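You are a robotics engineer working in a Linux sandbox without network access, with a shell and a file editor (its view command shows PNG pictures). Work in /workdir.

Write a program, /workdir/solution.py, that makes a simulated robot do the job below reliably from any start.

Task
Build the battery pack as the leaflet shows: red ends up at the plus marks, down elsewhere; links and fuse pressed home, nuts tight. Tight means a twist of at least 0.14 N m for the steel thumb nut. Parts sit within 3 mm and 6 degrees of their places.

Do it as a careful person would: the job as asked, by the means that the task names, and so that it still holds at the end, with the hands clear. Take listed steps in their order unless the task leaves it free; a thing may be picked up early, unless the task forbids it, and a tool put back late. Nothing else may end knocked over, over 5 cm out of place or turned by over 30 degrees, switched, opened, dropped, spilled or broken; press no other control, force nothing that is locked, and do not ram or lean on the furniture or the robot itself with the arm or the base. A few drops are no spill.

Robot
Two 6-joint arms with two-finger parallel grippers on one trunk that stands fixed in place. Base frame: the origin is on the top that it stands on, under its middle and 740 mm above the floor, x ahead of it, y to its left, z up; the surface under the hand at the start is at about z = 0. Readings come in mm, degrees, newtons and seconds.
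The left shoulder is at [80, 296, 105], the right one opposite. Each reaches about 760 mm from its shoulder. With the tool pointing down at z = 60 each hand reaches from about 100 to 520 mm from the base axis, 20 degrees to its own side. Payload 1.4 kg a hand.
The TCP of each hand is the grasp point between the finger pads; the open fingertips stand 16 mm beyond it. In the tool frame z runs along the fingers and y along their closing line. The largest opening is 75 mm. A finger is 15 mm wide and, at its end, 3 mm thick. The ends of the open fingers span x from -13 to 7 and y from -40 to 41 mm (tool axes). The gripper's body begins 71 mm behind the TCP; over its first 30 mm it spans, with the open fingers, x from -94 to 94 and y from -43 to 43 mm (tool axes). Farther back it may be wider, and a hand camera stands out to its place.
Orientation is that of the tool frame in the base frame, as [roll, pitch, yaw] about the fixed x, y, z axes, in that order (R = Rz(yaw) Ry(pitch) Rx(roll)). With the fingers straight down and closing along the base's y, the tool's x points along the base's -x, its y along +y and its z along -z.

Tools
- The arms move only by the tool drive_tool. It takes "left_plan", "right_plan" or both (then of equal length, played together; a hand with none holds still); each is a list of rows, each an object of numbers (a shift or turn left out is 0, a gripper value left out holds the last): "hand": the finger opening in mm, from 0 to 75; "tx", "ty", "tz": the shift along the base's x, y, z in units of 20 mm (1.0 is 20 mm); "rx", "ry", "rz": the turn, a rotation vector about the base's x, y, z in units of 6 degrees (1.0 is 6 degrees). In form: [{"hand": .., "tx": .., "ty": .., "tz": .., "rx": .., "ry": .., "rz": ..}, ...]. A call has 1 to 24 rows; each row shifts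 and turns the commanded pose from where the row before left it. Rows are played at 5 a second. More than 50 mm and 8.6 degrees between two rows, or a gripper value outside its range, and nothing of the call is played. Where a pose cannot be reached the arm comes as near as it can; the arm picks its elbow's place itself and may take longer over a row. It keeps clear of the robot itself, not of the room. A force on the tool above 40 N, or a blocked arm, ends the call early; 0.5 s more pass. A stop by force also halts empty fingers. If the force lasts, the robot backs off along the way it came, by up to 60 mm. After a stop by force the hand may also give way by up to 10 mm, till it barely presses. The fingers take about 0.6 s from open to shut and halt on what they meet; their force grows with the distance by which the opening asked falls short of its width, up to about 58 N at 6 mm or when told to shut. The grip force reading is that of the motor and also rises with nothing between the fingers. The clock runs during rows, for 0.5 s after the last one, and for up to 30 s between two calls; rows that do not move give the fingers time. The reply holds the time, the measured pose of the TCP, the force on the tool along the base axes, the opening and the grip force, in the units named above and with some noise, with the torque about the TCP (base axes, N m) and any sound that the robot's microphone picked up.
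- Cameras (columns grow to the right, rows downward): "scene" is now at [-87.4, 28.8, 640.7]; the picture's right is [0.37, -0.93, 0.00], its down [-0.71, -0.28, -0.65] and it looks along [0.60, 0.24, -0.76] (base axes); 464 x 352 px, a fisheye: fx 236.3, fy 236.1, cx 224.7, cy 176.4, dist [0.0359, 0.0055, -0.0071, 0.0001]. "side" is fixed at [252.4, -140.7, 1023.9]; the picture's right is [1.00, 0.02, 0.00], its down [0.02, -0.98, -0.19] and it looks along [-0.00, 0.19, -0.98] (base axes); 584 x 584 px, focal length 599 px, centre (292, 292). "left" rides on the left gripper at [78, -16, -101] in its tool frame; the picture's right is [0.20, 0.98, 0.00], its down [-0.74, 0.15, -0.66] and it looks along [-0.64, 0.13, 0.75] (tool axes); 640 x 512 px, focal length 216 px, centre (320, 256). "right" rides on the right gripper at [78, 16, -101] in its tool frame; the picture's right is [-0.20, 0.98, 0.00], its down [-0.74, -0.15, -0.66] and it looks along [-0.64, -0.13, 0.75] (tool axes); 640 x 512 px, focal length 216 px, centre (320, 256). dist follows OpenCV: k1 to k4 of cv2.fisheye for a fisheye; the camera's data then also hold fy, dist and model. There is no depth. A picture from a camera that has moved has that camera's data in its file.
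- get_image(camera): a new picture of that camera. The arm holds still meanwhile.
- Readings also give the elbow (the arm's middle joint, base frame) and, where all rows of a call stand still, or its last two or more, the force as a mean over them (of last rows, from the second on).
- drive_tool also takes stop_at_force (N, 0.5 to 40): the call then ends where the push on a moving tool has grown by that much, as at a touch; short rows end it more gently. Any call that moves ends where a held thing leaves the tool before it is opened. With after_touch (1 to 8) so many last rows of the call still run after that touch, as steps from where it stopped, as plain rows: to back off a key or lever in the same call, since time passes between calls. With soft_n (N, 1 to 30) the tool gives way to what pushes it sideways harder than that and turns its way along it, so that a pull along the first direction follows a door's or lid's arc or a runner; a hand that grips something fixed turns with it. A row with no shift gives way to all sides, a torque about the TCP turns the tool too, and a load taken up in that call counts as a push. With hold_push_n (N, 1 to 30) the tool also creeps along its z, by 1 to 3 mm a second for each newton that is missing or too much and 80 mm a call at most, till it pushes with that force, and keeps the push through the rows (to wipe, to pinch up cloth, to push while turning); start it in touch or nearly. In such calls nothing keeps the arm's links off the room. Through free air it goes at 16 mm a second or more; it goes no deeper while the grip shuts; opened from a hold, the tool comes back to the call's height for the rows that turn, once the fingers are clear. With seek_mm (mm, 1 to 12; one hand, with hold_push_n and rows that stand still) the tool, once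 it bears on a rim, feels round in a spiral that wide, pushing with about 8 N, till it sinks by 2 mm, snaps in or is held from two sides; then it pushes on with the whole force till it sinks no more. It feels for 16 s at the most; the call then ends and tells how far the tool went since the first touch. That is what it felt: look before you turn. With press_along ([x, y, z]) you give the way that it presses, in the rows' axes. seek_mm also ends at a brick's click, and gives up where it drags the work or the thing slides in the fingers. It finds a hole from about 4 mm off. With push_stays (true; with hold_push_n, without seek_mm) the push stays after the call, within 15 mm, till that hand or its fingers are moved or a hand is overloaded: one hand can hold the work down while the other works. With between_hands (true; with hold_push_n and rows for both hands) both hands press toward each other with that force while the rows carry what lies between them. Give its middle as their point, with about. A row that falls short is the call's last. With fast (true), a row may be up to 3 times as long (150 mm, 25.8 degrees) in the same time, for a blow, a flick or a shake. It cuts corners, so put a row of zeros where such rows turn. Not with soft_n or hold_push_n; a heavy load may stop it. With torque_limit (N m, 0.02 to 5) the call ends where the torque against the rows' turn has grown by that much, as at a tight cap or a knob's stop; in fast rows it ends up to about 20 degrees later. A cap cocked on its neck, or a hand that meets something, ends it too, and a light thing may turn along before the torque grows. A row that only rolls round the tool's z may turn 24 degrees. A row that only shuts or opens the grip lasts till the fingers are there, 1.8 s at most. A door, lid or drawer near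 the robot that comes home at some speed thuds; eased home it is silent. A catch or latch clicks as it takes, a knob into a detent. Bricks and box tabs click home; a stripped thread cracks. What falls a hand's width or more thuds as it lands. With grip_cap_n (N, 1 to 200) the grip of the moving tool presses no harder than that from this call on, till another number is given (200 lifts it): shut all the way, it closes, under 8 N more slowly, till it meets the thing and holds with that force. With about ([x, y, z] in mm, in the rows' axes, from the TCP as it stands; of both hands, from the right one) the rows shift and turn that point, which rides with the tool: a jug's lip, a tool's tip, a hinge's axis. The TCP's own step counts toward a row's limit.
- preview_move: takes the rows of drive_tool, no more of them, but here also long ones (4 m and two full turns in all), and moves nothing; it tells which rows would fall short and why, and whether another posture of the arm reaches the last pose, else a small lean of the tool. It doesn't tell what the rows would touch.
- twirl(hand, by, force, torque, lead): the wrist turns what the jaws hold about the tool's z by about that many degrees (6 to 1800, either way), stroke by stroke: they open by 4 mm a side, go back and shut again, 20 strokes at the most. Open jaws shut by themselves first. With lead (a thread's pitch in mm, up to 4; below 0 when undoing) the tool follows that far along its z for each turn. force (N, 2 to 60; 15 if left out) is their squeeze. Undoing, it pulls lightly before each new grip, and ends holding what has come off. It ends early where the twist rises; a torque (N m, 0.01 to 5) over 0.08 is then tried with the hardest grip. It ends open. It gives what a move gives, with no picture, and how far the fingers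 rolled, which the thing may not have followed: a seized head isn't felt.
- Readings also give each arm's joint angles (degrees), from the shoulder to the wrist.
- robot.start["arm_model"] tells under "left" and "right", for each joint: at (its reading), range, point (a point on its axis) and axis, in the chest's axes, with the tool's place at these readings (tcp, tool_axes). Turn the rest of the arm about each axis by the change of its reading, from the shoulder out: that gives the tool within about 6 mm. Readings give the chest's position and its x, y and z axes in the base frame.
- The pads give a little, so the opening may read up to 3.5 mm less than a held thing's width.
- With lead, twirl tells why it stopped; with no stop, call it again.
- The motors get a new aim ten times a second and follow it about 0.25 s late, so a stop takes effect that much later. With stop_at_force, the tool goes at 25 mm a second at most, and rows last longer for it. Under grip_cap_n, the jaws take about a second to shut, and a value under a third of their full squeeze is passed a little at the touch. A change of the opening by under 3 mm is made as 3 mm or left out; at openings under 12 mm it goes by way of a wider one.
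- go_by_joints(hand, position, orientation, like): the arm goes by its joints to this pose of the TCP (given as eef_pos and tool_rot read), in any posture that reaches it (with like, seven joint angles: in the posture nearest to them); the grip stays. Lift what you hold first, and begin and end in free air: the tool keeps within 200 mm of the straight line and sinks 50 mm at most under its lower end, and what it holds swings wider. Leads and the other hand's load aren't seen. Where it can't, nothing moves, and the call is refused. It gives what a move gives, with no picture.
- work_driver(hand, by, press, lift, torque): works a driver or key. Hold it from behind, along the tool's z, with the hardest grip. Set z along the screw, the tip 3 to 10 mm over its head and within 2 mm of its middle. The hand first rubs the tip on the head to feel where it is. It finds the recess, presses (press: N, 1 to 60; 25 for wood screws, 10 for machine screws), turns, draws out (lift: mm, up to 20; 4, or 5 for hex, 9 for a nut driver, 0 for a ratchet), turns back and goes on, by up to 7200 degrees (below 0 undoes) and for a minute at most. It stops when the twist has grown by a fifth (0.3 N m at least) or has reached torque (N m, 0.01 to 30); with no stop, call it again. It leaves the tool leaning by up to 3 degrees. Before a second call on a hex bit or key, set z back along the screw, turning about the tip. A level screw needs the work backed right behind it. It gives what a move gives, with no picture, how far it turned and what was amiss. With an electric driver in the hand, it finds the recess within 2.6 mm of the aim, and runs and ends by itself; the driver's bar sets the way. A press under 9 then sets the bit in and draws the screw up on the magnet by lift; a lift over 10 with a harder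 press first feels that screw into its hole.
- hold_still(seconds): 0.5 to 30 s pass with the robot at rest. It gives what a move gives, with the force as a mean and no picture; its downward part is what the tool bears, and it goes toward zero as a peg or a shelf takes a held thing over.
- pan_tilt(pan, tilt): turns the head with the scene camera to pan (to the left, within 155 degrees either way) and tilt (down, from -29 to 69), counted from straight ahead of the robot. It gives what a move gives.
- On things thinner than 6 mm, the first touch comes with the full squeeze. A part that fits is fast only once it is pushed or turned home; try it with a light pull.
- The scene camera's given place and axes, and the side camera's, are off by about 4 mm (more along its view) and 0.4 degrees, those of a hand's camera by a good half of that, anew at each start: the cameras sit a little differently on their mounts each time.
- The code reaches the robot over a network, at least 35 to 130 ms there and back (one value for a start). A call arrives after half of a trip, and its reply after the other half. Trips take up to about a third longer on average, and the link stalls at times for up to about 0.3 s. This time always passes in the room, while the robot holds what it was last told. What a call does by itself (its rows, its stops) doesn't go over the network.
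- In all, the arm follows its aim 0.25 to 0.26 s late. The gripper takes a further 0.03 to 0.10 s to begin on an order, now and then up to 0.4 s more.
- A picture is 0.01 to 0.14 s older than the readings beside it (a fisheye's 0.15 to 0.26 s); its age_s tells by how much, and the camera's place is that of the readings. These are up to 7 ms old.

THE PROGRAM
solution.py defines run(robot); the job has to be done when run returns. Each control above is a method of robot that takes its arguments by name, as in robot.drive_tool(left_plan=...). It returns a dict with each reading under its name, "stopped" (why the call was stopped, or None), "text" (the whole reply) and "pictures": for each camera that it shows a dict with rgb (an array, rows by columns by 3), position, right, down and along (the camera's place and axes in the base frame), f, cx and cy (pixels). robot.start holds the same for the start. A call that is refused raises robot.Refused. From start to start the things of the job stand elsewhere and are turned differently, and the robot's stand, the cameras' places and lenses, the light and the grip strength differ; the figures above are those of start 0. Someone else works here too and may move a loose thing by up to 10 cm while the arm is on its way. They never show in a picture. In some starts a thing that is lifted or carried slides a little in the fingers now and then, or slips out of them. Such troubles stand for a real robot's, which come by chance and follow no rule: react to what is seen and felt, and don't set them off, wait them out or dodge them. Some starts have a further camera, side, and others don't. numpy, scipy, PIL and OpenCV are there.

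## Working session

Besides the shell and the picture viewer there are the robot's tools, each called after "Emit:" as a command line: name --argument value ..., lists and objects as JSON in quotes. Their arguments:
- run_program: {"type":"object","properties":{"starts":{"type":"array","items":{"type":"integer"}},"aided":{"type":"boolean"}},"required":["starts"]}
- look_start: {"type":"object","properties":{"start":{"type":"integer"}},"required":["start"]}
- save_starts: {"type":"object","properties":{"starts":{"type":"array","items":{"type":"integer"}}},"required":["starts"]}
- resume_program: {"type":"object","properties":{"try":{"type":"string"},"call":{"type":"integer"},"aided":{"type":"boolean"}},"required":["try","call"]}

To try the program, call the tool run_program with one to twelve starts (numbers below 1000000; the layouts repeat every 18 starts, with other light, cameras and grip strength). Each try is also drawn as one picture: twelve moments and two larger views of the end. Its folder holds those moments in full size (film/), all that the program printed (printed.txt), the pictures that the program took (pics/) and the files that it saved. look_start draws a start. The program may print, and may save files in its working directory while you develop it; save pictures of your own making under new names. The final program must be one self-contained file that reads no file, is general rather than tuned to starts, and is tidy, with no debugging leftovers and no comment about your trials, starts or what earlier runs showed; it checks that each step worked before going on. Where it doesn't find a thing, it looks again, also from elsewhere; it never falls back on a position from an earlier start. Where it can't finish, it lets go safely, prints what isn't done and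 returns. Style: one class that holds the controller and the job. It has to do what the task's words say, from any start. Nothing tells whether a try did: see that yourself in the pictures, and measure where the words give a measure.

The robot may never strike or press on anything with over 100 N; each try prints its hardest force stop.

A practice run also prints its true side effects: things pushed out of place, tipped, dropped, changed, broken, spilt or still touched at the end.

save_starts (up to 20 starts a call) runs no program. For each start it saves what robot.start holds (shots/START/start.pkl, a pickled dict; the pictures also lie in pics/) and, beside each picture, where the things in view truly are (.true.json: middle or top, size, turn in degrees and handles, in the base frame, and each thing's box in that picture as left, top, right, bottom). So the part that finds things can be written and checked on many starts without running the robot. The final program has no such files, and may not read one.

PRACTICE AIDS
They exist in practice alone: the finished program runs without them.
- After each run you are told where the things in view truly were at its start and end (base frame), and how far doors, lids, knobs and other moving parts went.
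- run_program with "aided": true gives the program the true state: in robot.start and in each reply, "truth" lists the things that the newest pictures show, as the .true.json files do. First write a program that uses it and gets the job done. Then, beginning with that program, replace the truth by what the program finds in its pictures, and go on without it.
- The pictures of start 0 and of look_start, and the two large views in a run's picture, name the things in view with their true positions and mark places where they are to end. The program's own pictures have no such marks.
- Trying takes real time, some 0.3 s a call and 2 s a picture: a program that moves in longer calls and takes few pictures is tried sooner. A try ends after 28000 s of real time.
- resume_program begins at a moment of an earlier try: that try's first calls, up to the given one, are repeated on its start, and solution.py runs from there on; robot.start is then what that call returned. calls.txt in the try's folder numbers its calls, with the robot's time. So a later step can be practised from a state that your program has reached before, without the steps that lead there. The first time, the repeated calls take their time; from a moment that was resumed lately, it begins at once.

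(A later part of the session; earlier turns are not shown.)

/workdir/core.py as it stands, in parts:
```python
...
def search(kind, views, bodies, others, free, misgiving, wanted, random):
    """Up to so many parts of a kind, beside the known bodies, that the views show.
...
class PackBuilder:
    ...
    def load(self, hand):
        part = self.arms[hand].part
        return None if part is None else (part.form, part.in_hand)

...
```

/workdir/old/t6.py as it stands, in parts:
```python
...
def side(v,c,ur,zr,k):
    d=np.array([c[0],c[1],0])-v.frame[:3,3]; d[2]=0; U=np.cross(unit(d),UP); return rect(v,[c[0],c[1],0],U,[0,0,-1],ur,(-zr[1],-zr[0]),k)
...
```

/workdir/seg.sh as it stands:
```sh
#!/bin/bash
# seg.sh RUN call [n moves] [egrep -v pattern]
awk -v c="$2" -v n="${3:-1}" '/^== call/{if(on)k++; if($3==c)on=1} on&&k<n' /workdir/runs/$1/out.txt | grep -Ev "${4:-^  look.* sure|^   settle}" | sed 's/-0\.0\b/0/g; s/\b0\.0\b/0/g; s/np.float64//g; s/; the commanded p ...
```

```bash
cd /workdir && W=170 ./seg.sh 035_start130 489 8 'XXX' | head -220
```

```text
== call 489 t=692 holder 1 cpu 131 MB 333
plan 0.3s ('right', 'pick', 'tilt', 10, '[-92.0 -1.0 36.0]', 'cost 2.4', 'w60')
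look 154 r sure 0.85/327 [-0.2 0.2 -0.4 -0.1 0 -0.1] tcp [-92.3 0.6 69.3]
sight holder OK e0.97/390 o0.88 moved [0 0.2 0] 0.0deg ERR [0.1 0.2 0.1]
settle 1 [-0.4 1.5 19.3] -> [-0.2 -0.8 0.2] 0.2deg
look 155 r sure 0.83/287 [0.1 -0.3 -0.2 0 -0.2 0] tcp [-91.9 -1.9 50.4]
sight holder OK e0.97/390 o0.94 moved [0 0 0] 0.1deg ERR [0 0.2 0.1]
settle 6 [0.1 -1.0 14.4] -> [-0.2 -0.6 0.1] 0.1deg
look 156 r sure 0.82/232 [0.1 -0.4 0.6 0 0 0] tcp [-91.8 -1.4 35.4]
sight holder OK e0.95/388 o0.83 moved [0.1 0.1 0] 0.0deg ERR [0.1 0.3 0.1]
settle 2 [0.2 -0.6 -0.5] -> [0.3 0.1 0.5] 0.2deg
drive 503 {} 0 1.9s went [-0.9 -0.1 -0.1] F [-0.8 -0.3 -0.2] w58.8 g56
look 157 r sure 0.80/220 [-0.3 0.2 -0.2 -0.1 -0.1 -0.1] tcp [-92.7 -0.6 36.6]
load e0.95/367 o0.82 slip [-0.5 0 -0.4 0 -0.2 0] w58.8 at [-92.7 1.0 18.7] z [0.2 -0.3] yaw -180.0 ERR [0.3 0 -0.2]
look 158 r sure 0.84/221 [0.3 -0.2 0.4 0.1 0 0] tcp [-92.0 0.2 64.4]
load e0.93/361 o0.67 slip [0 0 -0.1 0 0 0] w58.8 at [-92.1 1.8 46.7] z [0.2 -0.1] yaw -180.0 ERR [-0.1 0.8 -0.2]
== call 506 t=710 holder 1 cpu 132 MB 333
plan 0.1s ('right', 'fit_in', 'tilt', 10, '[0 -1.5 91.7]', 'cost 0.8', False)
[507 drive_tool] stopped in row 6 (right hand): the held thing left the tool
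Trying anew: the holder is not in the right hand.
look 159 r sure 0.85/249 [-0.1 -0.7 -0.2 0.1 -0.1 0.2] tcp [-79.2 4.5 162.0]
look 160 r sure 0.79/334 [-0.3 0.8 -0.9 -0.2 -0.2 -0.1] tcp [-79.0 -3.1 198.8]
look 161 r sure 0.84/582 [0.6 0.3 -0.7 -0.1 0 -0.1] tcp [-75.4 -8.3 203.1]
standing 3 WRONG holder e0.04/804 o0.01 BAD [0 0 -0.1] 0.1deg 
detect 3 views 1s ho[-85 -3 18]
== call 513 t=724 holder 1 cpu 135 MB 333
plan 2.5s ('left', 'pick', 'tilt', 17, '[-86.3 -0.6 37.1]', 'cost 3.4', 'w60 awkward')
look 162 l sure 0.86/376 [-0.4 -0.5 -0.4 0.1 0.1 0.1] tcp [-85.9 -1.2 72.9]
sight holder OK e0.98/387 o0.73 moved [0 -0.1 0] 0.0deg ERR [0.2 0.4 0.1]
settle 1 [0.4 -0.5 21.8] -> [-0.7 -0.1 -2.2] 0.1deg
look 163 l sure 0.83/338 [0.1 0.7 -0.6 0.1 0 -0.1] tcp [-86.3 -0.6 49.5]
sight holder OK e0.96/389 o0.61 moved [0 -0.1 0] 0.0deg ERR [0.2 0.3 0.1]
settle 1 [0 0.2 12.4] -> [-0.3 0.5 -0.3] 0.0deg
look 164 l sure 0.80/290 [-0.2 0.2 -0.2 0.1 0 0] tcp [-86.5 -0.4 37.1]
sight holder OK e0.94/387 o0.58 moved [0 0 0] 0.0deg ERR [0.2 0.3 0.1]
drive 521 {} 0 1.9s went [0 -0.4 -0.9] F [0 -1.7 2.5] w58.8 g55
look 165 l sure 0.79/262 [-0.1 0.4 -0.4 0 0.1 0] tcp [-86.1 -0.8 36.6]
load e0.64/366 o0.57 slip [-0.1 0 0 0 0.1 -0.1] w58.8 at [-85.4 -2.7 18.4] z [-2.3 -0.2] yaw -0.5 ERR [0.5 0.3 0.6]
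look 166 l sure 0.79/242 [0.2 -0.6 0.3 0.1 0.1 0.1] tcp [-86.7 0.2 64.9]
load e0.63/364 o0.58 slip [0 0 0 0 0 -0.1] w58.8 at [-86.1 -1.7 46.7] z [-2.2 -0.5] yaw -0.5 ERR [-0.3 0.3 -0.2]
== call 524 t=744 holder 1 cpu 140 MB 333
plan 0.0s ('left', 'fit_in', 'tilt', 16, '[0 2.0 92.2]', 'cost 0.8', False)
look 167 l sure 0.88/132 [0.3 0.9 -0.8 0.1 0.2 0] tcp [0.4 2.5 131.8]
load e0.58/368 o0.53 slip [0 0 0 0 0 0] w58.8 at [0.6 0.5 113.6] z [-0.9 -0.2] yaw 0.5 ERR [0.5 0.5 0.7]
settle 6 [0.3 0.5 6.6] -> [-0.1 -0.2 -0.1] 0.2deg
look 168 l sure 0.87/112 [0 -0.1 0 0.1 0.1 -0.1] tcp [-0.2 1.8 125.1]
load e0.61/365 o0.54 slip [0 0 0 0 0 0] w58.8 at [-0.3 -0.2 106.9] z [0.3 -0.1] yaw 0 ERR [0.7 -0.2 0]
look 169 l sure 0.88/124 [0.3 -0.1 0 0.1 0.1 0.1] tcp [0.5 2.3 118.6]
load e0.62/367 o0.54 slip [0 0 0 0 0 0] w58.8 at [0.4 0.4 100.4] z [-0.1 -0.3] yaw 0.2 ERR [0.4 0.4 0.5]
look 170 l sure 0.87/112 [0.2 0.3 -0.2 0.1 0 -0.1] tcp [0.4 2.4 107.0]
load e0.64/354 o0.50 slip [0 0 0 0 0 0] w58.8 at [0.5 0.4 88.8] z [-0.2 -0.1] yaw 0.2 ERR [0.4 0.4 0.9]
look 171 l sure 0.86/135 [-0.5 -0.5 -0.2 0.1 0.1 0.1] tcp [-0.1 2.2 95.8]
load e0.65/343 o0.33 slip [0 0 0 0 0 0] w58.8 at [-0.1 0.2 77.6] z [0 0] yaw 0 ERR [-0.1 0.2 0.7]
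drive 540 {'hold_push_n': 10} None 2.9s went [0.2 0.4 -5.1] F [1.0 -1.0 11.1] w58.8 g55
drive 541 {'hold_push_n': 3} None 1.4s went [-0.1 -0.4 0.2] F [1.3 -1.8 9.5] w58.8 g54
look 172 l sure 0.92/158 [-0.5 0 -1.5 0 -0.1 0] tcp [0.1 2.1 92.5]
load e0.64/346 o0.46 slip [0 0 0 0 0 -0.1] w58.8 at [0.2 -0.1 74.3] z [-0.4 0.5] yaw 0.1 ERR [0.1 -0.1 0.4]
drive 543 {} 66.0 2.4s went [0.3 -0.1 0.8] F [-0.7 0.4 -0.3] w65.9 g0
look 173 l sure 0.92/236 [0.5 0.2 0.1 0.2 0.1 0.1] tcp [-0.1 2.4 119.5]
standing 1 right holder e0.97/346 o0.61 [0 -0.1 0.2] 0.0deg ERR [0 0 0.1]
== call 545 t=766 link 4 cpu 144 MB 333
plan 2.1s ('right', 'pick', 'tilt', 0, '[-2.4 -292.3 17.3]', 'cost 4.7', 'w48')
look 174 r sure 0.86/154 [-1.0 -1.1 0.1 0.1 -0.1 0.2] tcp [-2.5 -293.4 49.7]
sight link OK e0.85/87 o0.78 moved [0.1 -0.2 0] 0.1deg ERR [-0.3 -0.5 -0.1]
settle 2 [-0.2 -0.9 18.4] -> [-0.8 -0.1 -0.4] 0.3deg
look 175 r sure 0.88/150 [1.3 0.1 0.5 0.1 0 -0.2] tcp [-3.4 -291.3 30.4]
sight link OK e0.89/87 o0.85 moved [0 -0.1 0] 0.2deg ERR [-0.3 -0.6 -0.1]
settle 3 [-1.1 1.2 13.1] -> [-0.3 -0.3 -0.1] 0.3deg
look 176 r sure 0.85/133 [-0.1 0 0 0 0 0.1] tcp [-2.6 -293.0 17.3]
sight link OK e0.91/89 o0.86 moved [-0.2 0 0] 0.0deg ERR [-0.5 -0.6 -0.1]
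drive 557 {} 0 1.8s went [0.9 0.1 0] F [0.2 -0.3 0.7] w47.0 g55
look 177 r sure 0.86/133 [-0.2 -0.2 0.1 0.1 0 0] tcp [-1.9 -293.0 17.2]
load e0.91/65 o0.85 slip [0 0 0 0 -0.1 0] w47.0 at [-2.0 -292.6 9.7] z [0.2 0] yaw 15.2 ERR [0 -0.6 -0.2]
look 178 r sure 0.89/157 [-0.3 -0.2 0.3 0.1 0.1 0] tcp [-1.4 -292.7 47.6]
load e0.90/65 o0.82 slip [0 0 0 0 -0.1 0] w47.0 at [-1.5 -292.3 40.1] z [0.1 0] yaw 15.3 ERR [0.5 -0.3 0.2]
== call 560 t=787 link 4 cpu 147 MB 333
plan 0.4s ('right', 'hand_over', 'tilt', 97, '[-73.1 8.8 224.0]', 'cost 4.2', 'w13')
look 179 r sure 0.93/239 [0.9 0.4 0.2 -0.2 0.2 0] tcp [-74.2 6.4 224.4]
load e0.91/65 o0.77 slip [0 0 0 0 0 0] w47.0 at [-72.1 13.6 225.2] z [18.9 53.6] yaw -170.7 ERR [1.1 0.5 0.3]
look 180 l sure 0.87/175 [-0.5 0.1 -1.0 0.1 -0.2 -0.1] tcp [-59.7 59.3 241.7]
sight link OK e0.91/48 o0.93 moved [-0.1 0.1 0] 0.1deg ERR [1.1 0.6 0.3]
settle 1 [-0.6 -0.2 -2.2] -> [0.8 -0.9 0.1] 0.5deg
settle 1 [4.8 14.7 8.2] -> [0.1 0.6 -0.2] 0.4deg
look 181 l sure 0.86/201 [-0.2 -0.2 -0.3 0.2 0 0] tcp [-62.8 44.8 235.6]
sight link OK e0.91/52 o0.93 moved [-0.1 0.1 0] 0.1deg ERR [1.0 0.6 0.3]
settle 4 [3.6 12.9 6.0] -> [0.6 -0.1 -0.3] 0.5deg
look 182 l sure 0.87/175 [-0.2 0.3 -0.6 0.1 -0.1 0] tcp [-65.9 32.5 229.2]
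sight link OK e0.90/57 o0.91 moved [0 0.1 0] 0.1deg ERR [1.0 0.7 0.3]
settle 1 [0.5 0.6 -0.3] -> [-0.3 -0.5 -0.2] 0.3deg
drive 575 {} 0 1.0s went [0.8 0.2 -0.4] F [-2.5 0.1 -0.2] w11.8 g55
drive 576 {} 56.6 0.9s went [-1.2 0.3 0.8] F [2.3 1.1 -1.4] w57.0 g0
look 183 l sure 0.95/284 [0 -0.3 -0.7 0 -0.1 0] tcp [-65.5 32.1 229.3]
load e0.76/41 o0.85 FAR slip [0.7 0 0.6 0 -0.6 0] w11.8 at [-71.8 13.4 225.8] z [18.7 53.6] yaw 11.1 ERR [0.5 0.2 0.9]
== call 579 t=814 link 4 cpu 149 MB 333
plan 0.1s ('left', 'fit_in', 'tilt', 20, '[-0.8 42.0 102.0]', 'cost 0.1', False)
look 184 l sure 0.93/364 [-0.4 1.0 -0.3 0 -0.1 -0.1] tcp [-2.7 42.2 130.7]
load e0.85/44 o0.92 slip [0 0 0 0 0 0] w11.8 at [-2.0 42.1 110.7] z [0.4 0.3] yaw 0.5 ERR [0 0.1 0.6]
look 185 r sure 0.89/385 [-0.4 0.2 -0.1 0 -0.1 0.1] tcp [-17.2 -52.6 134.6]
look 186 l sure 0.93/362 [0 0.2 -0.5 0 -0.1 0] tcp [-2.7 42.2 130.7]
look 187 r sure 0.89/387 [0 0 0 0 0 0] tcp [-17.2 -52.6 134.6]
load2 e0.92/97 o0.96 slip [-0.1 0 0.1 0 0.3 0] w11.8 at [-2.0 42.1 110.6] z [0.7 0.3] yaw 0.5 ERR [0.1 0.1 0.5]
settle 6 [-1.7 0.2 18.6] -> [0.7 -0.2 1.4] 0.5deg
look 188 l sure 0.93/370 [0.7 -0.8 -0.5 0.1 0 0.2] tcp [-1.2 41.1 113.8]
look 189 r sure 0.89/386 [0.2 -0.2 0.2 0.1 0.1 0] tcp [-17.2 -52.6 134.6]
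load2 e0.88/88 o0.92 slip [0 0 0 0 0 0] w11.8 at [0 41.0 93.7] z [-0.5 0] yaw -0.3 ERR [0 0 -0.4]
settle 6 [-0.2 -1.0 1.7] -> [-0.3 -0.3 0.1] 0.0deg
look 190 l sure 0.92/376 [-0.2 0.7 -0.7 0 -0.1 0] tcp [-1.4 42.4 113.0]
look 191 r sure 0.89/385 [0.1 -0.2 0.2 0.1 0.1 0] tcp [-17.2 -52.6 134.6]
load2 e0.82/91 o0.91 slip [0 0 0 0 0 0] w11.8 at [-0.4 42.4 92.9] z [0 -0.1] yaw 0 ERR [-0.4 -0.6 -0.2]
settle 6 [-0.4 0.4 0.9] -> [-0.5 0.3 -0.5] 0.2deg
look 192 l sure 0.92/384 [-0.2 0.1 -0.3 0 0.1 0] tcp [-1.4 42.5 112.0]
look 193 r sure 0.90/386 [0.2 -0.2 0.2 0.1 0 0] tcp [-17.2 -52.6 134.6]
load2 e0.77/86 o0.91 slip [0 0 0 0 0 0] w11.8 at [-0.6 42.5 91.8] z [0.3 -0.1] yaw 0 ERR [-0.6 -0.5 -0.3]
settle 2 [-0.5 0.5 -0.2] -> [0.2 0.2 0.1] 0.2deg
look 194 l sure 0.92/383 [0.2 0.1 -0.6 0.1 0.1 0.1] tcp [-1.2 42.4 112.7]
look 195 r sure 0.90/387 [0.2 -0.2 0.1 0.1 0.1 0] tcp [-17.2 -52.6 134.6]
load2 e0.82/89 o0.92 slip [0 0 0 0 0 0] w11.8 at [-0.3 42.2 92.5] z [0.1 0.2] yaw 0 ERR [-0.3 0.2 0.4]
look 196 l sure 0.92/359 [-0.2 0.3 -0.4 0 0 0.1] tcp [-1.1 42.3 105.2]
look 197 r sure 0.90/384 [0.1 -0.2 0.2 0.1 0.1 0] tcp [-17.2 -52.6 134.6]
load2 e0.83/89 o0.93 slip [0 0 0 0 0 0] w11.8 at [-0.2 42.1 85.0] z [0.1 0.2] yaw 0.1 ERR [-0.2 0.2 -0.1]
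drive 617 {'hold_push_n': 21} None 2.8s went [0.6 -0.1 -5.5] F [-3.6 2.5 19.0] w11.8 g55
drive 618 {'hold_push_n': 3} None 1.4s went [0.4 -0.3 1.4] F [-3.8 3.6 5.9] w11.8 g55
look 198 l sure 0.92/331 [-0.3 -0.1 -1.8 0.1 -0.1 0] tcp [-0.5 41.7 102.9]
look 199 r sure 0.90/385 [0.2 -0.2 0.1 0.1 0.1 0] tcp [-17.3 -52.6 134.6]
load2 e0.78/90 o0.95 slip [0 0 0 0 0 0] w11.8 at [0.7 41.4 82.8] z [-0.6 0.8] yaw 0 ERR [-0.3 -0.6 -0.3]
drive 621 {'hold_push_n': 30} None 2.8s went [-1.6 1.2 -9.1] F [-4.3 2.9 30.5] w11.8 g55
drive 622 {'hold_push_n': 3} None 1.4s went [2.1 -1.9 8.2] F [-4.8 3.7 5.8] w11.8 g55
look 200 l sure 0.92/329 [-0.1 0.5 -0.6 0 0 0] tcp [-0.1 41.5 102.7]
look 201 r sure 0.90/385 [0.2 -0.2 0.2 0.1 0.1 0] tcp [-17.3 -52.6 134.6]
load2 e0.71/86 o0.94 slip [0 0 0 0 0 0] w11.8 at [1.3 41.2 82.6] z [-1.1 0.6] yaw -0.2 ERR [0.3 0.2 -0.5]
drive 625 {'hold_push_n': 30} None 2.7s went [-1.6 1.3 -9.2] F [-4.6 2.7 30.0] w11.8 g56
drive 626 {'hold_push_n': 3} None 1.4s went [1.8 -1.4 8.3] F [-4.8 3.7 5.0] w11.8 g55
look 202 l sure 0.92/329 [-0.1 0 -0.6 0 0 0.1] tcp [0 41.4 102.4]
look 203 r sure 0.90/384 [0.2 -0.2 0.2 0.1 0.1 0] tcp [-17.3 -52.5 134.6]
load2 e0.82/86 o0.94 FAR slip [-0.5 0 -0.6 0 2.1 0] w11.8 at [1.1 41.1 83.1] z [1.0 0.6] yaw -0.3 ERR [0.1 0.1 0]
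drive 629 {} 18.8 2.4s went [-0.4 -0.3 0.9] F [-0.8 1.4 0.5] w18.9 g0
look 204 l sure 0.92/365 [-0.2 0.9 0.5 0 0.1 -0.1] tcp [-0.2 42.1 129.2]
standing 1 right link e0.91/78 o0.95 FAR [0.1 -0.5 1.5] 1.7deg ERR [-1.0 0 -1.1]
== call 631 t=860 link 0 cpu 154
FASTEN
look 205 l sure 0.94/405 [0.3 -0.1 -0.7 0 -0.1 0.1] tcp [-1.0 42.4 139.8]
drive 635 {} 0 1.2s went [-0.7 0.3 -0.3] F [1.0 -1.0 2.1] w0.0 g43
settle 3 [-4.2 0.6 17.1] -> [0.1 -0.2 -0.9] 0.2deg
look 206 l sure 0.93/394 [0 0.1 0.1 0 0 0] tcp [2.7 41.9 121.5]
settle 6 [0.2 -0.1 5.0] -> [0.3 -1.0 1.4] 0.4deg
look 207 l sure 0.92/398 [-0.6 0.4 -0.8 0.1 0 0] tcp [3.3 41.5 118.7]
drive 648 {'hold_push_n': 30} None 3.0s went [-1.9 0.5 -10.0] F [-0.4 1.1 30.9] w0.0 g43
drive 649 {'hold_push_n': 3} None 1.4s went [1.6 -1.8 7.8] F [-3.7 2.7 5.5] w0.0 g42
settle 6 [-14.1 -0.1 11.2] -> [1.7 0.2 0.9] 0.3deg
look 208 l sure 0.93/362 [0.4 -0.2 -0.6 0 0 0] tcp [16.6 42.0 123.9]
settle 2 [1.2 -0.1 7.5] -> [0 -0.1 -0.1] 0.2deg
look 209 l sure 0.93/364 [-0.5 1.0 0.1 0 0.1 -0.1] tcp [16.0 42.9 116.3]
drive 662 {'hold_push_n': 22} None 2.9s went [-0.1 -0.3 -7.5] F [-0.4 0.9 22.1] w0.0 g42
drive 663 {'hold_push_n': 3} None 1.4s went [0.1 -0.3 1.9] F [-3.5 3.5 6.0] w0.0 g42
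settle 6 [26.1 0 10.7] -> [0.6 0.1 1.4] 0.4deg
look 210 l sure 0.94/398 [-0.7 0.6 -1.2 0.1 0 0] tcp [-9.5 42.8 125.1]
settle 4 [1.0 0.7 8.7] -> [0 0.4 -0.5] 0.2deg
look 211 l sure 0.94/390 [-0.2 -0.3 0.1 -0.2 0.1 0.1] tcp [-10.3 42.2 115.8]
drive 678 {'hold_push_n': 22} None 3.0s went [-0.4 0.3 -6.7] F [0 0.4 22.5] w0.0 g43
drive 679 {'hold_push_n': 3} None 1.3s went [0.1 -0.3 1.9] F [-3.0 3.0 4.9] w0.0 g42
look 212 l sure 0.94/433 [0.2 0 -1.1 0.1 -0.1 0.1] tcp [-9.4 40.7 135.9]
standing 1 right link e0.82/60 o0.92 FAR [0 -0.4 -0.8] 1.4deg ERR [-1.0 1.0 -1.1]
```

View /workdir/runs/035_start130/film.png

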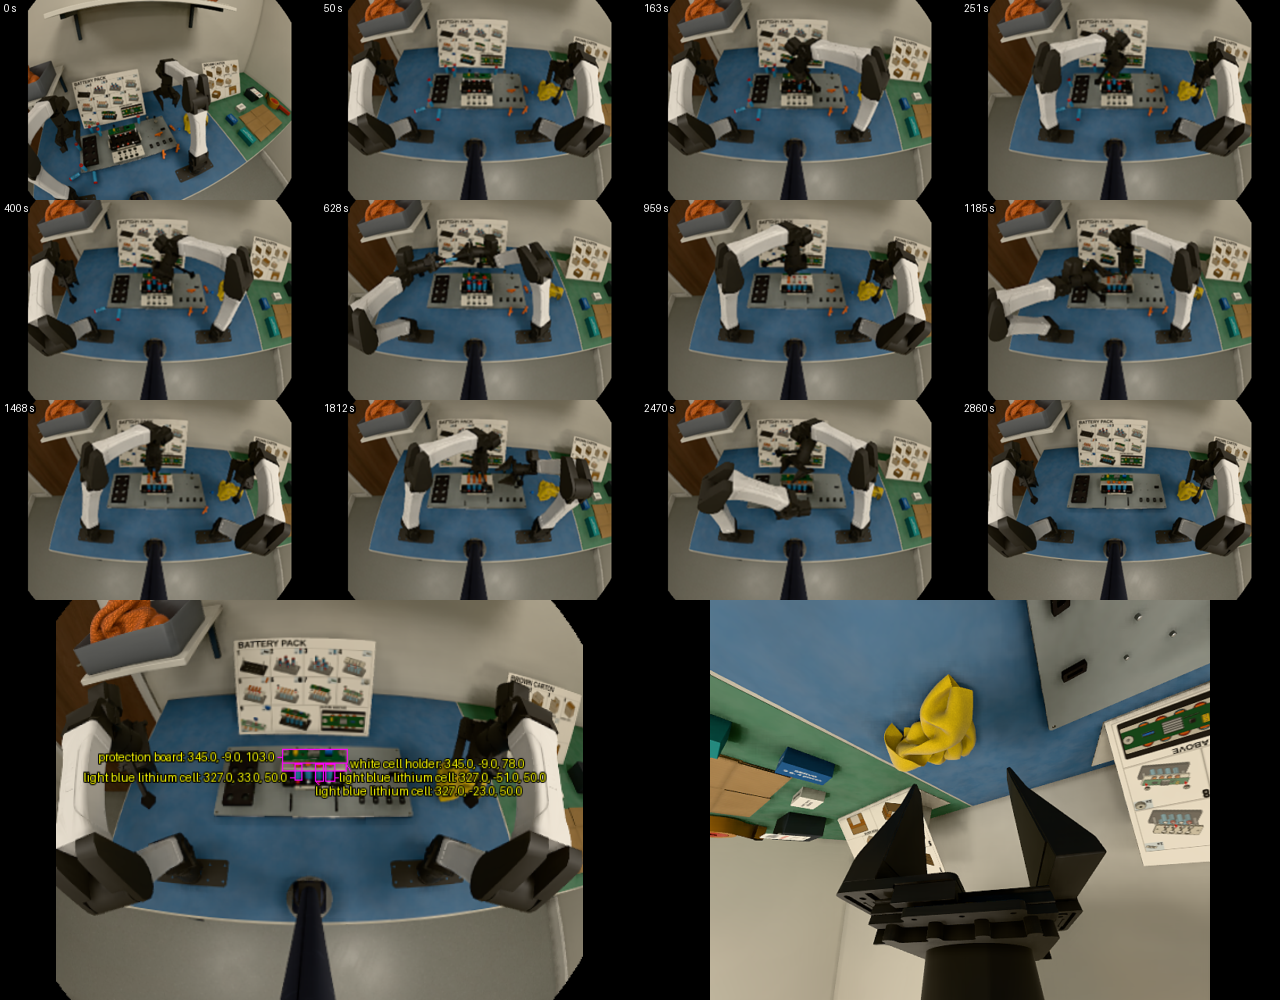

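```bash
cd /workdir && cat lk2.py | head -40; C=130 Z=3 COLS=2 python lk2.py 035_start130:154:-92,0,26 035_start130:162:-85,0,26 035_start130:173:0,0,82 035_start130:161:-85,0,26
```

```text
"""python lk2.py run:pic:x,y,z ... crop about a world point, raw (no overlay unless O=1) -> v/tmp.png"""
from lk import *
ims=[]
for a in sys.argv[1:]:
    r,k,*p=a.split(':'); v=get(r,int(k)); C=int(os.environ.get('C',30)); Z=int(os.environ.get('Z',6))
    pt=np.array([float(x) for x in p[0].split(',')]) if p else apply(v.tool,(0,0,14))
    x,y=(int(np.clip(c-C,0,m-2*C)) for c,m in zip(pixels(v,pt),(640,512)))
    im=draw(v,None,Z) if os.environ.get('O') else up(show(v,.8),Z)
    im=np.ascontiguousarray(im[y*Z:(y+2*C)*Z,x*Z:(x+2*C)*Z]); cv2.putText(im,r[-2:]+':'+k,(3,14),0,.5,(255,255,0),1); ims.append(im)
save('tmp',mosaic(ims,min(len(ims),int(os.environ.get('COLS',4)))))
```

View /workdir/v/tmp.png

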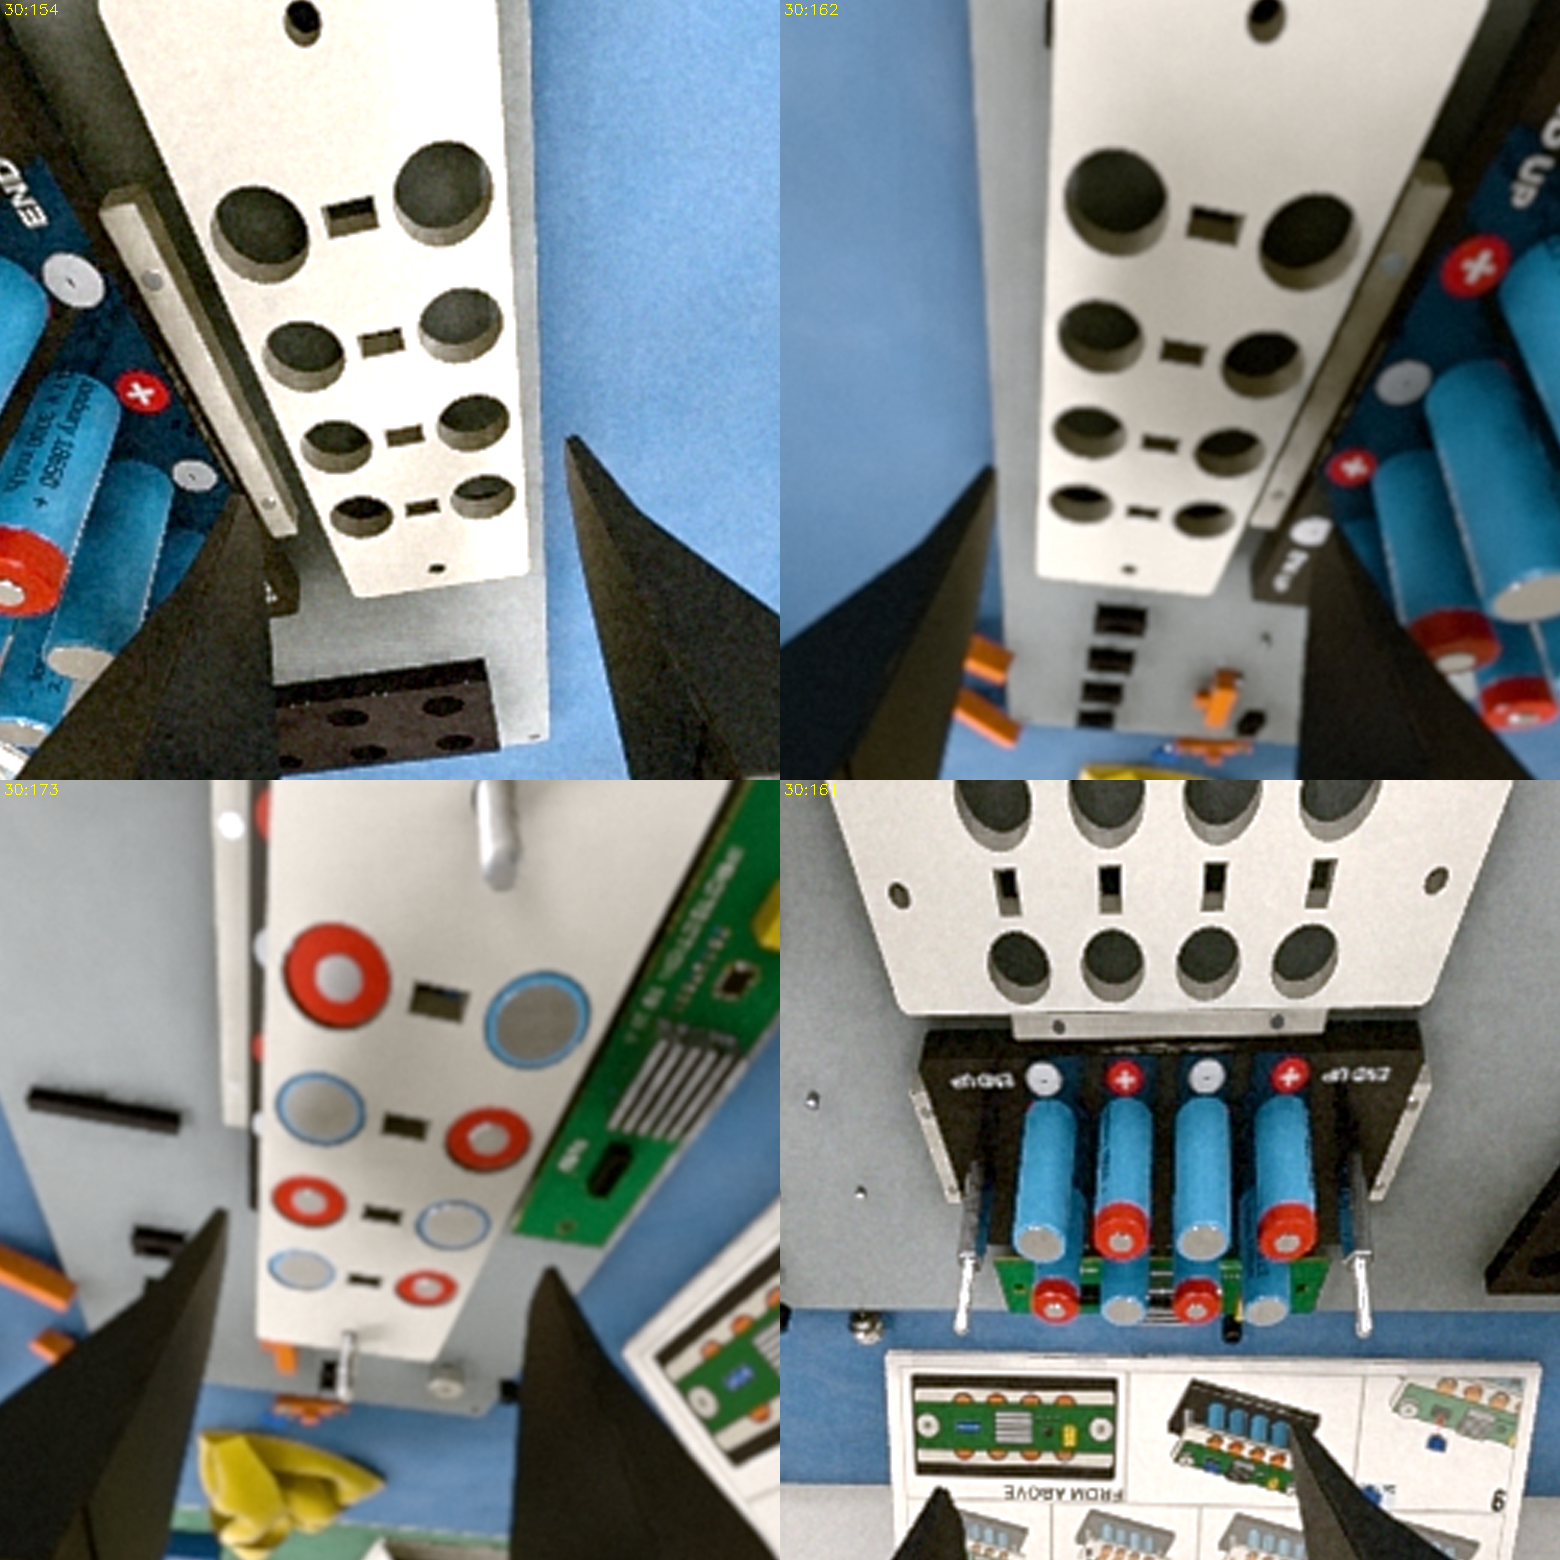

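```bash
cd /workdir && ls runs/035_start130 runs/035_start130/film; ls runs/035_start130/pics | sed -n 300,330p | tr '\n' ' '; python - <<'E'
import json,glob
f=glob.glob('/workdir/shots/4/pics/*side.true.json')or glob.glob('/workdir/shots/4/pics/*.true.json')
J=json.load(open(f[0]))
for t in (J if isinstance(J,list) else J.get('things',J)):
    if 'holder' in str(t) or 'link' in str(t): print(t)
E
sed -n 505,512p runs/035_start130/calls.txt | cut -c1-300; grep -n "holder is not in" runs/0[23]*/out.txt | cut -c1-60
```

```text
runs/035_start130:
calls.txt
ck
film
film.png
looks.pkl
out.txt
pics
printed.txt
solution.py

runs/035_start130/film:
00_0s.png
01_50s.png
02_163s.png
03_251s.png
04_400s.png
05_628s.png
06_959s.png
07_1185s.png
08_1468s.png
09_1812s.png
10_2470s.png
11_2860s.png
1429_left.png 1430_right.json 1430_right.png 1435_left.json 1435_left.png 1436_right.json 1436_right.png 143_left.json 143_left.png 1442_left.json 1442_left.png 1443_right.json 1443_right.png 1445_left.json 1445_left.png 1446_right.json 1446_right.png 1449_left.json 1449_left.png 1450_right.json 1450_right.png 1453_left.json 1453_left.png 1454_right.json 1454_right.png 1458_left.json 1458_left.png 1460_right.json 1460_right.png 1461_left.json 1461_left.png {'name': 'white cell holder', 'centre': [253.0, -10.0, 22.0], 'size': [164.0, 60.0, 8.0], 'yaw': -90.0, 'tilt': 0, 'foot_top_z': [18.0, 26.0], 'box': [241, 272, 356, 322]}
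{'name': 'orange link', 'centre': [194.0, -186.0, 12.0], 'size': [13.0, 48.0, 18.0], 'yaw': 180.0, 'tilt': 86, 'foot_top_z': [0.0, 24.0], 'box': [411, 309, 428, 342]}
{'name': 'orange link', 'centre': [343.0, -302.0, 9.0], 'size': [13.0, 48.0, 18.0], 'yaw': -75.0, 'tilt': 180, 'foot_top_z': [0.0, 18.0], 'box': [472, 210, 493, 242]}
{'name': 'orange link', 'centre': [318.0, -205.0, 17.0], 'size': [13.0, 48.0, 18.0], 'yaw': -174.0, 'tilt': 90, 'foot_top_z': [10.0, 23.0], 'box': [406, 235, 439, 251]}
{'name': 'orange link', 'centre': [200.0, -269.0, 12.0], 'size': [13.0, 48.0, 18.0], 'yaw': 180.0, 'tilt': 80, 'foot_top_z': [-1.0, 25.0], 'box': [462, 301, 486, 332]}
505 710.4 s drive_tool
506 710.5 s get_image
507 713.0 s drive_tool
508 717.0 s drive_tool
509 717.1 s get_image
510 720.5 s drive_tool
511 720.6 s get_image
512 723.9 s drive_tool
runs/025_start59/out.txt:422:Trying anew: the holder is not 
runs/030_start90/out.txt:507:Trying anew: the holder is not 
runs/035_start130/out.txt:415:Trying anew: the holder is not
runs/035_start134/out.txt:535:Trying anew: the holder is not
```

```bash
cd /workdir && for r in 025_start59 030_start90 035_start134; do echo == $r; grep -B6 -A8 "holder is not in" runs/$r/out.txt | cut -c1-170; echo snaps $(grep -c 'heard: snap' runs/$r/out.txt); done; C=256 Z=1 COLS=2 python lk2.py 035_start130:158:-92,0,26 035_start130:159:-85,0,26 2>&1 | tail -1; ls runs/035_start130/pics | grep -E '^(50[0-9]|51[0-2])_'
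```

```text
== 025_start59
   load e0.96/369 o0.68 slip [-0.0 0.0 -0.0 0.0 -0.0 0.1] w58.9 at [-91.5 -0.2 18.0] z [-0.0 -0.0] yaw 0.1 ERR [0.5 -0.2 0.1]
  look 152 l sure 0.85/241 [0.1 0.7 0.3 -0.2 0.0 -0.1] tcp [-90.8 0.0 66.0]
   load e0.85/362 o0.56 slip [0.0 -0.0 0.0 0.0 -0.0 0.0] w58.9 at [-90.8 -1.3 47.9] z [-0.1 -0.0] yaw 0.0 ERR [0.2 -0.3 0.0]
== call 490 t=684 holder 1 cpu 101
 plan 0.0s ('left', 'fit_in', 'tilt', 10, '[0.0 1.3 92.1]', 'cost 0.7', False)
   [491 drive_tool] stopped in row 4 (left hand): the held thing left the tool; the commanded pose is now the measured one
Trying anew: the holder is not in the left hand.
  look 153 l sure 0.69/252 [-0.4 1.7 0.6 -0.3 0.0 -0.2] tcp [-54.9 -16.4 176.8]
  look 154 l sure 0.70/252 [0.0 -0.0 -0.0 -0.0 -0.0 -0.0] tcp [-55.0 -16.4 176.7]
  look 155 l sure 0.70/253 [0.0 0.0 0.0 0.0 -0.0 -0.0] tcp [-55.0 -16.4 176.7]
 detect 3 views 0s 
  look 156 l sure 0.75/527 [-0.0 -0.7 -0.1 -0.0 -0.1 0.2] tcp [-60.0 74.7 117.9]
  look 157 l sure 0.77/472 [0.8 0.1 0.3 -0.0 0.1 -0.1] tcp [-101.3 -43.9 106.7]
  look 158 l sure 0.82/586 [0.3 -1.0 -0.1 0.1 -0.0 0.1] tcp [-24.1 -20.5 121.4]
  look 159 l sure 0.85/326 [0.8 0.1 -0.4 0.0 0.1 0.1] tcp [-1.5 78.0 131.4]
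snaps 5
== 030_start90
   sight holder OK e0.94/387 o0.65 moved [0.1 0.0 -0.1] 0.0deg ERR [-0.0 -0.1 0.1]
   settle 1 [0.2 -0.5 -0.9] -> [-0.0 -0.3 -0.2] 0.1deg
   drive 658 {} 0.0 1.5s went [1.0 0.1 0.5] F [-2.4 1.6 0.2] w58.9 g58
  look 204 l sure 0.80/254 [-0.5 -0.6 0.1 -0.2 0.1 0.2] tcp [-91.6 0.3 36.2]
   load e0.93/366 o0.66 slip [-0.2 -0.0 -0.3 0.0 -0.2 -0.0] w58.9 at [-91.7 -0.8 18.3] z [0.1 0.3] yaw -0.0 ERR [0.3 -0.8 -0.6]
   [660 drive_tool] stopped in row 4 (left hand): the held thing left the tool; the commanded pose is now the measured one
Trying anew: the holder is not in the left hand.
  look 205 l sure 0.90/440 [0.5 0.8 -0.3 -0.2 -0.2 -0.0] tcp [-94.9 -36.4 125.4]
  look 206 l sure 0.90/481 [1.1 0.5 0.8 -0.4 0.1 -0.4] tcp [-140.6 -40.5 105.3]
  look 207 l sure 0.87/427 [0.2 -0.1 -0.9 -0.0 0.3 0.0] tcp [-115.0 -28.7 123.4]
   standing 3 WRONG holder e0.05/621 o0.02 BAD [-0.1 -0.0 0.2] 0.3deg 
 detect 3 views 2s 
  look 208 l sure 0.90/621 [0.7 -0.1 0.2 -0.1 -0.0 -0.0] tcp [-13.5 20.6 138.3]
  look 209 l sure 0.90/605 [-0.8 1.0 0.8 -0.1 0.0 -0.2] tcp [-80.7 -8.1 131.7]
  look 210 l sure 0.80/385 [-0.5 -0.2 -0.3 0.0 0.1 -0.1] tcp [-138.4 -28.6 120.4]
snaps 4
== 035_start134
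   load e0.95/368 o0.65 slip [-0.5 -0.0 -0.0 0.0 -0.1 -0.0] w58.9 at [-91.5 -0.2 18.1] z [-0.0 0.0] yaw 0.1 ERR [0.5 -0.2 0.2]
  look 203 l sure 0.81/237 [0.9 0.9 1.4 0.1 -0.0 0.3] tcp [-90.3 2.6 64.8]
   load e0.89/356 o0.00 slip [-0.1 -0.0 0.0 0.0 -0.0 -0.0] w58.9 at [-90.3 1.3 47.4] z [-0.0 0.1] yaw -0.0 ERR [0.7 0.3 -1.5]
== call 583 t=814 holder 1 cpu 129 MB 333
 plan 0.0s ('left', 'fit_in', 'tilt', 10, '[0.1 1.2 91.4]', 'cost 0.9', False)
   [584 drive_tool] stopped in row 4 (left hand): the held thing left the tool; the commanded pose is now the measured one
Trying anew: the holder is not in the left hand.
  look 204 l UNSURE 0.44/200 [0.2 -0.1 0.4 0.1 0.1 0.1] tcp [-88.6 -28.5 149.7]
  look 205 l sure 0.65/414 [1.1 0.3 -0.1 -0.2 0.3 0.1] tcp [-100.9 -32.5 103.8]
  look 206 l sure 0.62/380 [0.1 0.0 -1.0 -0.1 -0.2 -0.0] tcp [-114.0 -42.3 172.5]
   standing 3 WRONG holder e0.09/800 o0.05 BAD [-0.1 -0.0 -0.3] 0.2deg 
 detect 3 views 2s 
  look 207 l sure 0.75/554 [0.3 0.9 -0.1 -0.0 -0.1 0.0] tcp [-64.9 9.4 119.4]
  look 208 l sure 0.75/542 [0.1 -0.5 0.3 0.2 -0.1 0.1] tcp [-132.2 -39.7 127.5]
  look 209 l sure 0.73/484 [1.4 0.2 0.2 -0.1 0.3 0.1] tcp [-21.5 -100.8 110.8]
snaps 5
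502_right.json
502_right.png
503_left.json
503_left.png
511_right.json
511_right.png
512_left.json
512_left.png
```

```bash
cd /workdir && python - <<'E'
import re,glob
# per run: for each snap, which push gave it
for d in sorted(glob.glob('runs/03[015]_*'))+sorted(glob.glob('runs/02[579]_*')):
    try: L=open(d+'/out.txt').read().split('\n')
    except: continue
    out=[];kind=None;n=0
    for i,l in enumerate(L):
        if l.startswith('== call'): kind=l.split()[4]; n=0; seq=[]
        m=re.search(r"drive \d+ \{'hold_push_n': (\d+)(.*?)\}.*F \[(\S+) (\S+) (\S+)\]",l)
        if m and int(m[1])>3 and kind in('link','fuse'): seq.append(m[1]+'s'*('seek' in m[2]))
        if m and 'heard: snap' in ' '.join(L[i-2:i]) and int(m[1])>3: out.append(kind[0]+':'+','.join(seq))
    print(d[5:],' '.join(out))
E
```

```text
030_start100 l:21 l:21 l:21 l:21 f:21
030_start101 l:21 l:21 l:21 l:21 f:21
030_start102 l:21 l:21 l:21 l:21 f:21
030_start107 l:21 l:21 l:21 l:21 f:21
030_start74 l:21 l:21 l:21
030_start76 l:21 l:21 l:21 l:21 f:21
030_start90 l:30 l:30 l:30 l:30
030_start93 l:30 l:30 l:30
030_start96 l:21 l:21 l:21 l:30 f:21
030_start97 l:21 l:21 l:21,21s,21 l:21,21s,21
030_start98 l:21 l:21 l:21 l:21
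030_start99 l:21 l:21 l:21 l:21 f:21
031_start108 l:21 l:21 l:21 l:21 f:21
031_start109 l:21 l:21 l:21 l:21 f:21
031_start110 l:21 l:21 l:21 l:21 f:21,21s,21
031_start111 l:21 l:21 l:21 l:21 f:21,21s,21,21s
031_start112 l:21 l:21 l:21 l:21 f:21
031_start113 l:21 l:21 l:21 l:21 f:21
031_start115 l:21 l:21 l:21 l:21
031_start116 l:21 l:21 l:21 l:21 f:21
031_start117 l:21 l:21 l:21 l:21 f:21
031_start122 l:21 l:21 l:21,21s,21,21s l:21s f:21
031_start123 l:21 l:21 l:21 l:21 f:21
031_start124 l:21 l:21 l:21 l:21 f:21
035_start128 l:21 l:21 l:21 l:21 f:21
035_start130 f:21
035_start132 l:21 l:21 l:21,21s l:21 f:21
035_start133 l:21 l:21 l:21 l:21 f:21
035_start134 l:21 l:21 l:21 l:21 f:21
035_start136 l:21 l:21 l:21 l:21,21s,21 f:21
035_start137 l:21 l:21 l:21 l:21 f:21
035_start138 l:21 l:21 l:21 l:21 f:21
035_start139 l:21 l:21 l:21 l:21 f:21
035_start142 l:21 l:21 l:21 l:21 f:21
035_start143 l:21 l:21 l:21 l:21 f:21
035_start151 l:21 l:21 l:21 l:21 f:21,21s,21
025_start54 l:21 l:21 l:21
025_start56 l:21 l:21 l:21 l:21 f:21
025_start57 l:21 l:21 l:21 f:21
025_start58 l:21 l:21 l:21 l:21 f:21
025_start59 l:21 l:21 l:21 l:21 f:21
025_start60 l:21 l:21 l:21 l:21 f:21,21s,21
025_start61 l:21 l:21 l:21 l:21,21s,21 f:21,21s,21
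025_start62 l:21 l:21 l:21 l:21 f:21,21s,21
025_start63 l:21 l:21 l:21 l:21 f:21
025_start64 l:21 l:21 l:21 l:21 f:21
025_start65 l:21 l:21 l:21 l:21 f:21
025_start66 l:21 l:21 l:21 l:21
027_start55 l:21 l:21 l:21 l:21 f:21
027_start67 l:21 l:21 l:21 l:21 f:21
027_start68 l:21 l:21 l:21 l:21 f:21
027_start69 l:21 l:21 l:21 l:21
027_start70 l:21,21s l:21 l:21 l:21 f:21
027_start71 l:21 l:21 l:21 l:21
027_start72 l:30 l:30 l:30 l:30,30
027_start74 l:21 l:21 l:21 l:21,21s
027_start75 l:30 l:30,30 l:30 l:30
027_start76 
027_start77 l:21 l:21 l:21 l:21 f:21,21s,21,21s,21,21s,21
027_start78 l:30 l:30 l:30,30 l:30
```

```bash
cd /workdir && cat > solution.py <<'E'
def run(robot):
    for cam in ("left","scene"):
        r=robot.get_image(camera=cam)
        for t in r.get("truth") or []:
            if "holder" in t["name"] or "link" in t["name"]: print(cam,{k:v for k,v in t.items() if k not in("box","size")})
    import os
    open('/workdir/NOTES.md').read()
    raise RuntimeError("probe only")
E
sed -n 626,634p runs/035_start130/calls.txt; grep -n "^== call 631" runs/035_start130/out.txt
```

```text
626 856.3 s drive_tool
627 856.4 s get_image
628 856.6 s get_image
629 858.7 s drive_tool
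630 860.1 s drive_tool
631 860.2 s get_image
632 864.0 s drive_tool
633 865.2 s drive_tool
634 865.3 s get_image
534:== call 631 t=860 link 0 cpu 154
```

Emit:
resume_program --try "035_start130" --call 631 --aided true

```text
start 130: the program crashed; ended at 860 s after 2 calls; force stops 0; side effects: none; picture: runs/036_start130/film.png
truly, at the start (base frame, mm): light blue lithium cell middle [227.0, 229.0, 43.0], turned 35.0 degrees; light blue lithium cell middle [175.0, 186.0, 9.0], turned -90.0 degrees; light blue lithium cell middle [201.0, 297.0, 9.0], turned 23.0 degrees; light blue lithium cell middle [358.0, 255.0, 43.0], turned 172.0 degrees; light blue lithium cell middle [469.0, 177.0, 33.0], turned -169.0 degrees; light blue lithium cell middle [427.0, 123.0, 43.0], turned -159.0 degrees; light blue lithium cell middle [448.0, -123.0, 43.0], turned -46.0 degrees; light blue lithium cell middle [478.0, 124.0, 33.0], turned 174.0 degrees; white cell holder middle [253.0, -10.0, 22.0], turned -90.0 degrees; black spacer middle [476.0, 34.0, 7.0], turned -177.0 degrees; black spacer middle [453.0, -228.0, 17.0], turned 126.0 degrees; protection board middle [425.0, -10.0, 25.0], turned -90.0 degrees; orange link middle [194.0, -186.0, 12.0], turned 180.0 degrees; orange link middle [343.0, -302.0, 9.0], turned -75.0 degrees; orange link middle [318.0, -205.0, 17.0], turned -174.0 degrees; orange link middle [200.0, -269.0, 12.0], turned 180.0 degrees
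truly, at the end (base frame, mm): light blue lithium cell middle [363.0, -52.0, 50.0], turned -25.0 degrees; light blue lithium cell middle [327.0, 4.0, 50.0], turned -40.0 degrees; light blue lithium cell middle [363.0, 31.0, 50.0], turned 123.0 degrees; light blue lithium cell middle [328.0, -52.0, 50.0], turned -101.0 degrees; light blue lithium cell middle [363.0, 4.0, 50.0], turned 146.0 degrees; light blue lithium cell middle [327.0, 32.0, 50.0], turned -159.0 degrees; light blue lithium cell middle [327.0, -24.0, 50.0], turned -31.0 degrees; light blue lithium cell middle [363.0, -24.0, 50.0], turned -113.0 degrees; white cell holder middle [346.0, -10.0, 78.0], turned -90.0 degrees; black spacer middle [476.0, 34.0, 7.0], turned -177.0 degrees; black spacer middle [453.0, -228.0, 17.0], turned 126.0 degrees; protection board middle [425.0, -10.0, 25.0], turned -90.0 degrees; orange link middle [194.0, -186.0, 12.0], turned 180.0 degrees; orange link middle [346.0, 32.0, 84.0], turned -90.0 degrees; orange link middle [318.0, -205.0, 17.0], turned -174.0 degrees; orange link middle [199.0, -269.0, 12.0], turned 180.0 degrees
left {'name': 'white cell holder', 'centre': [346.0, -10.0, 78.0], 'yaw': -90.0, 'tilt': 180, 'foot_top_z': [74.0, 82.0]}
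left {'name': 'orange link', 'centre': [194.0, -186.0, 12.0], 'yaw': 180.0, 'tilt': 86, 'foot_top_z': [0.0, 24.0]}
left {'name': 'orange link', 'centre': [346.0, 32.0, 84.0], 'yaw': -90.0, 'tilt': 0, 'foot_top_z': [75.0, 93.0]}
left {'name': 'orange link', 'centre': [318.0, -205.0, 17.0], 'yaw': -174.0, 'tilt': 90, 'foot_top_z': [10.0, 23.0]}
left {'name': 'orange link', 'centre': [199.0, -269.0, 12.0], 'yaw': 180.0, 'tilt': 80, 'foot_top_z': [-1.0, 25.0]}
scene {'name': 'white cell holder', 'centre': [346.0, -10.0, 78.0], 'yaw': -90.0, 'tilt': 180, 'foot_top_z': [74.0, 82.0]}
scene {'name': 'orange link', 'centre': [194.0, -186.0, 12.0], 'yaw': 180.0, 'tilt': 86, 'foot_top_z': [0.0, 24.0]}
scene {'name': 'orange link', 'centre': [346.0, 32.0, 84.0], 'yaw': -90.0, 'tilt': 0, 'foot_top_z': [75.0, 93.0]}
scene {'name': 'orange link', 'centre': [318.0, -205.0, 17.0], 'yaw': -174.0, 'tilt': 90, 'foot_top_z': [10.0, 23.0]}
scene {'name': 'orange link', 'centre': [199.0, -269.0, 12.0], 'yaw': 180.0, 'tilt': 80, 'foot_top_z': [-1.0, 25.0]}
Traceback (most recent call last):
  File "solution.py", line 8, in run
    raise RuntimeError("probe only")
RuntimeError: probe only
```

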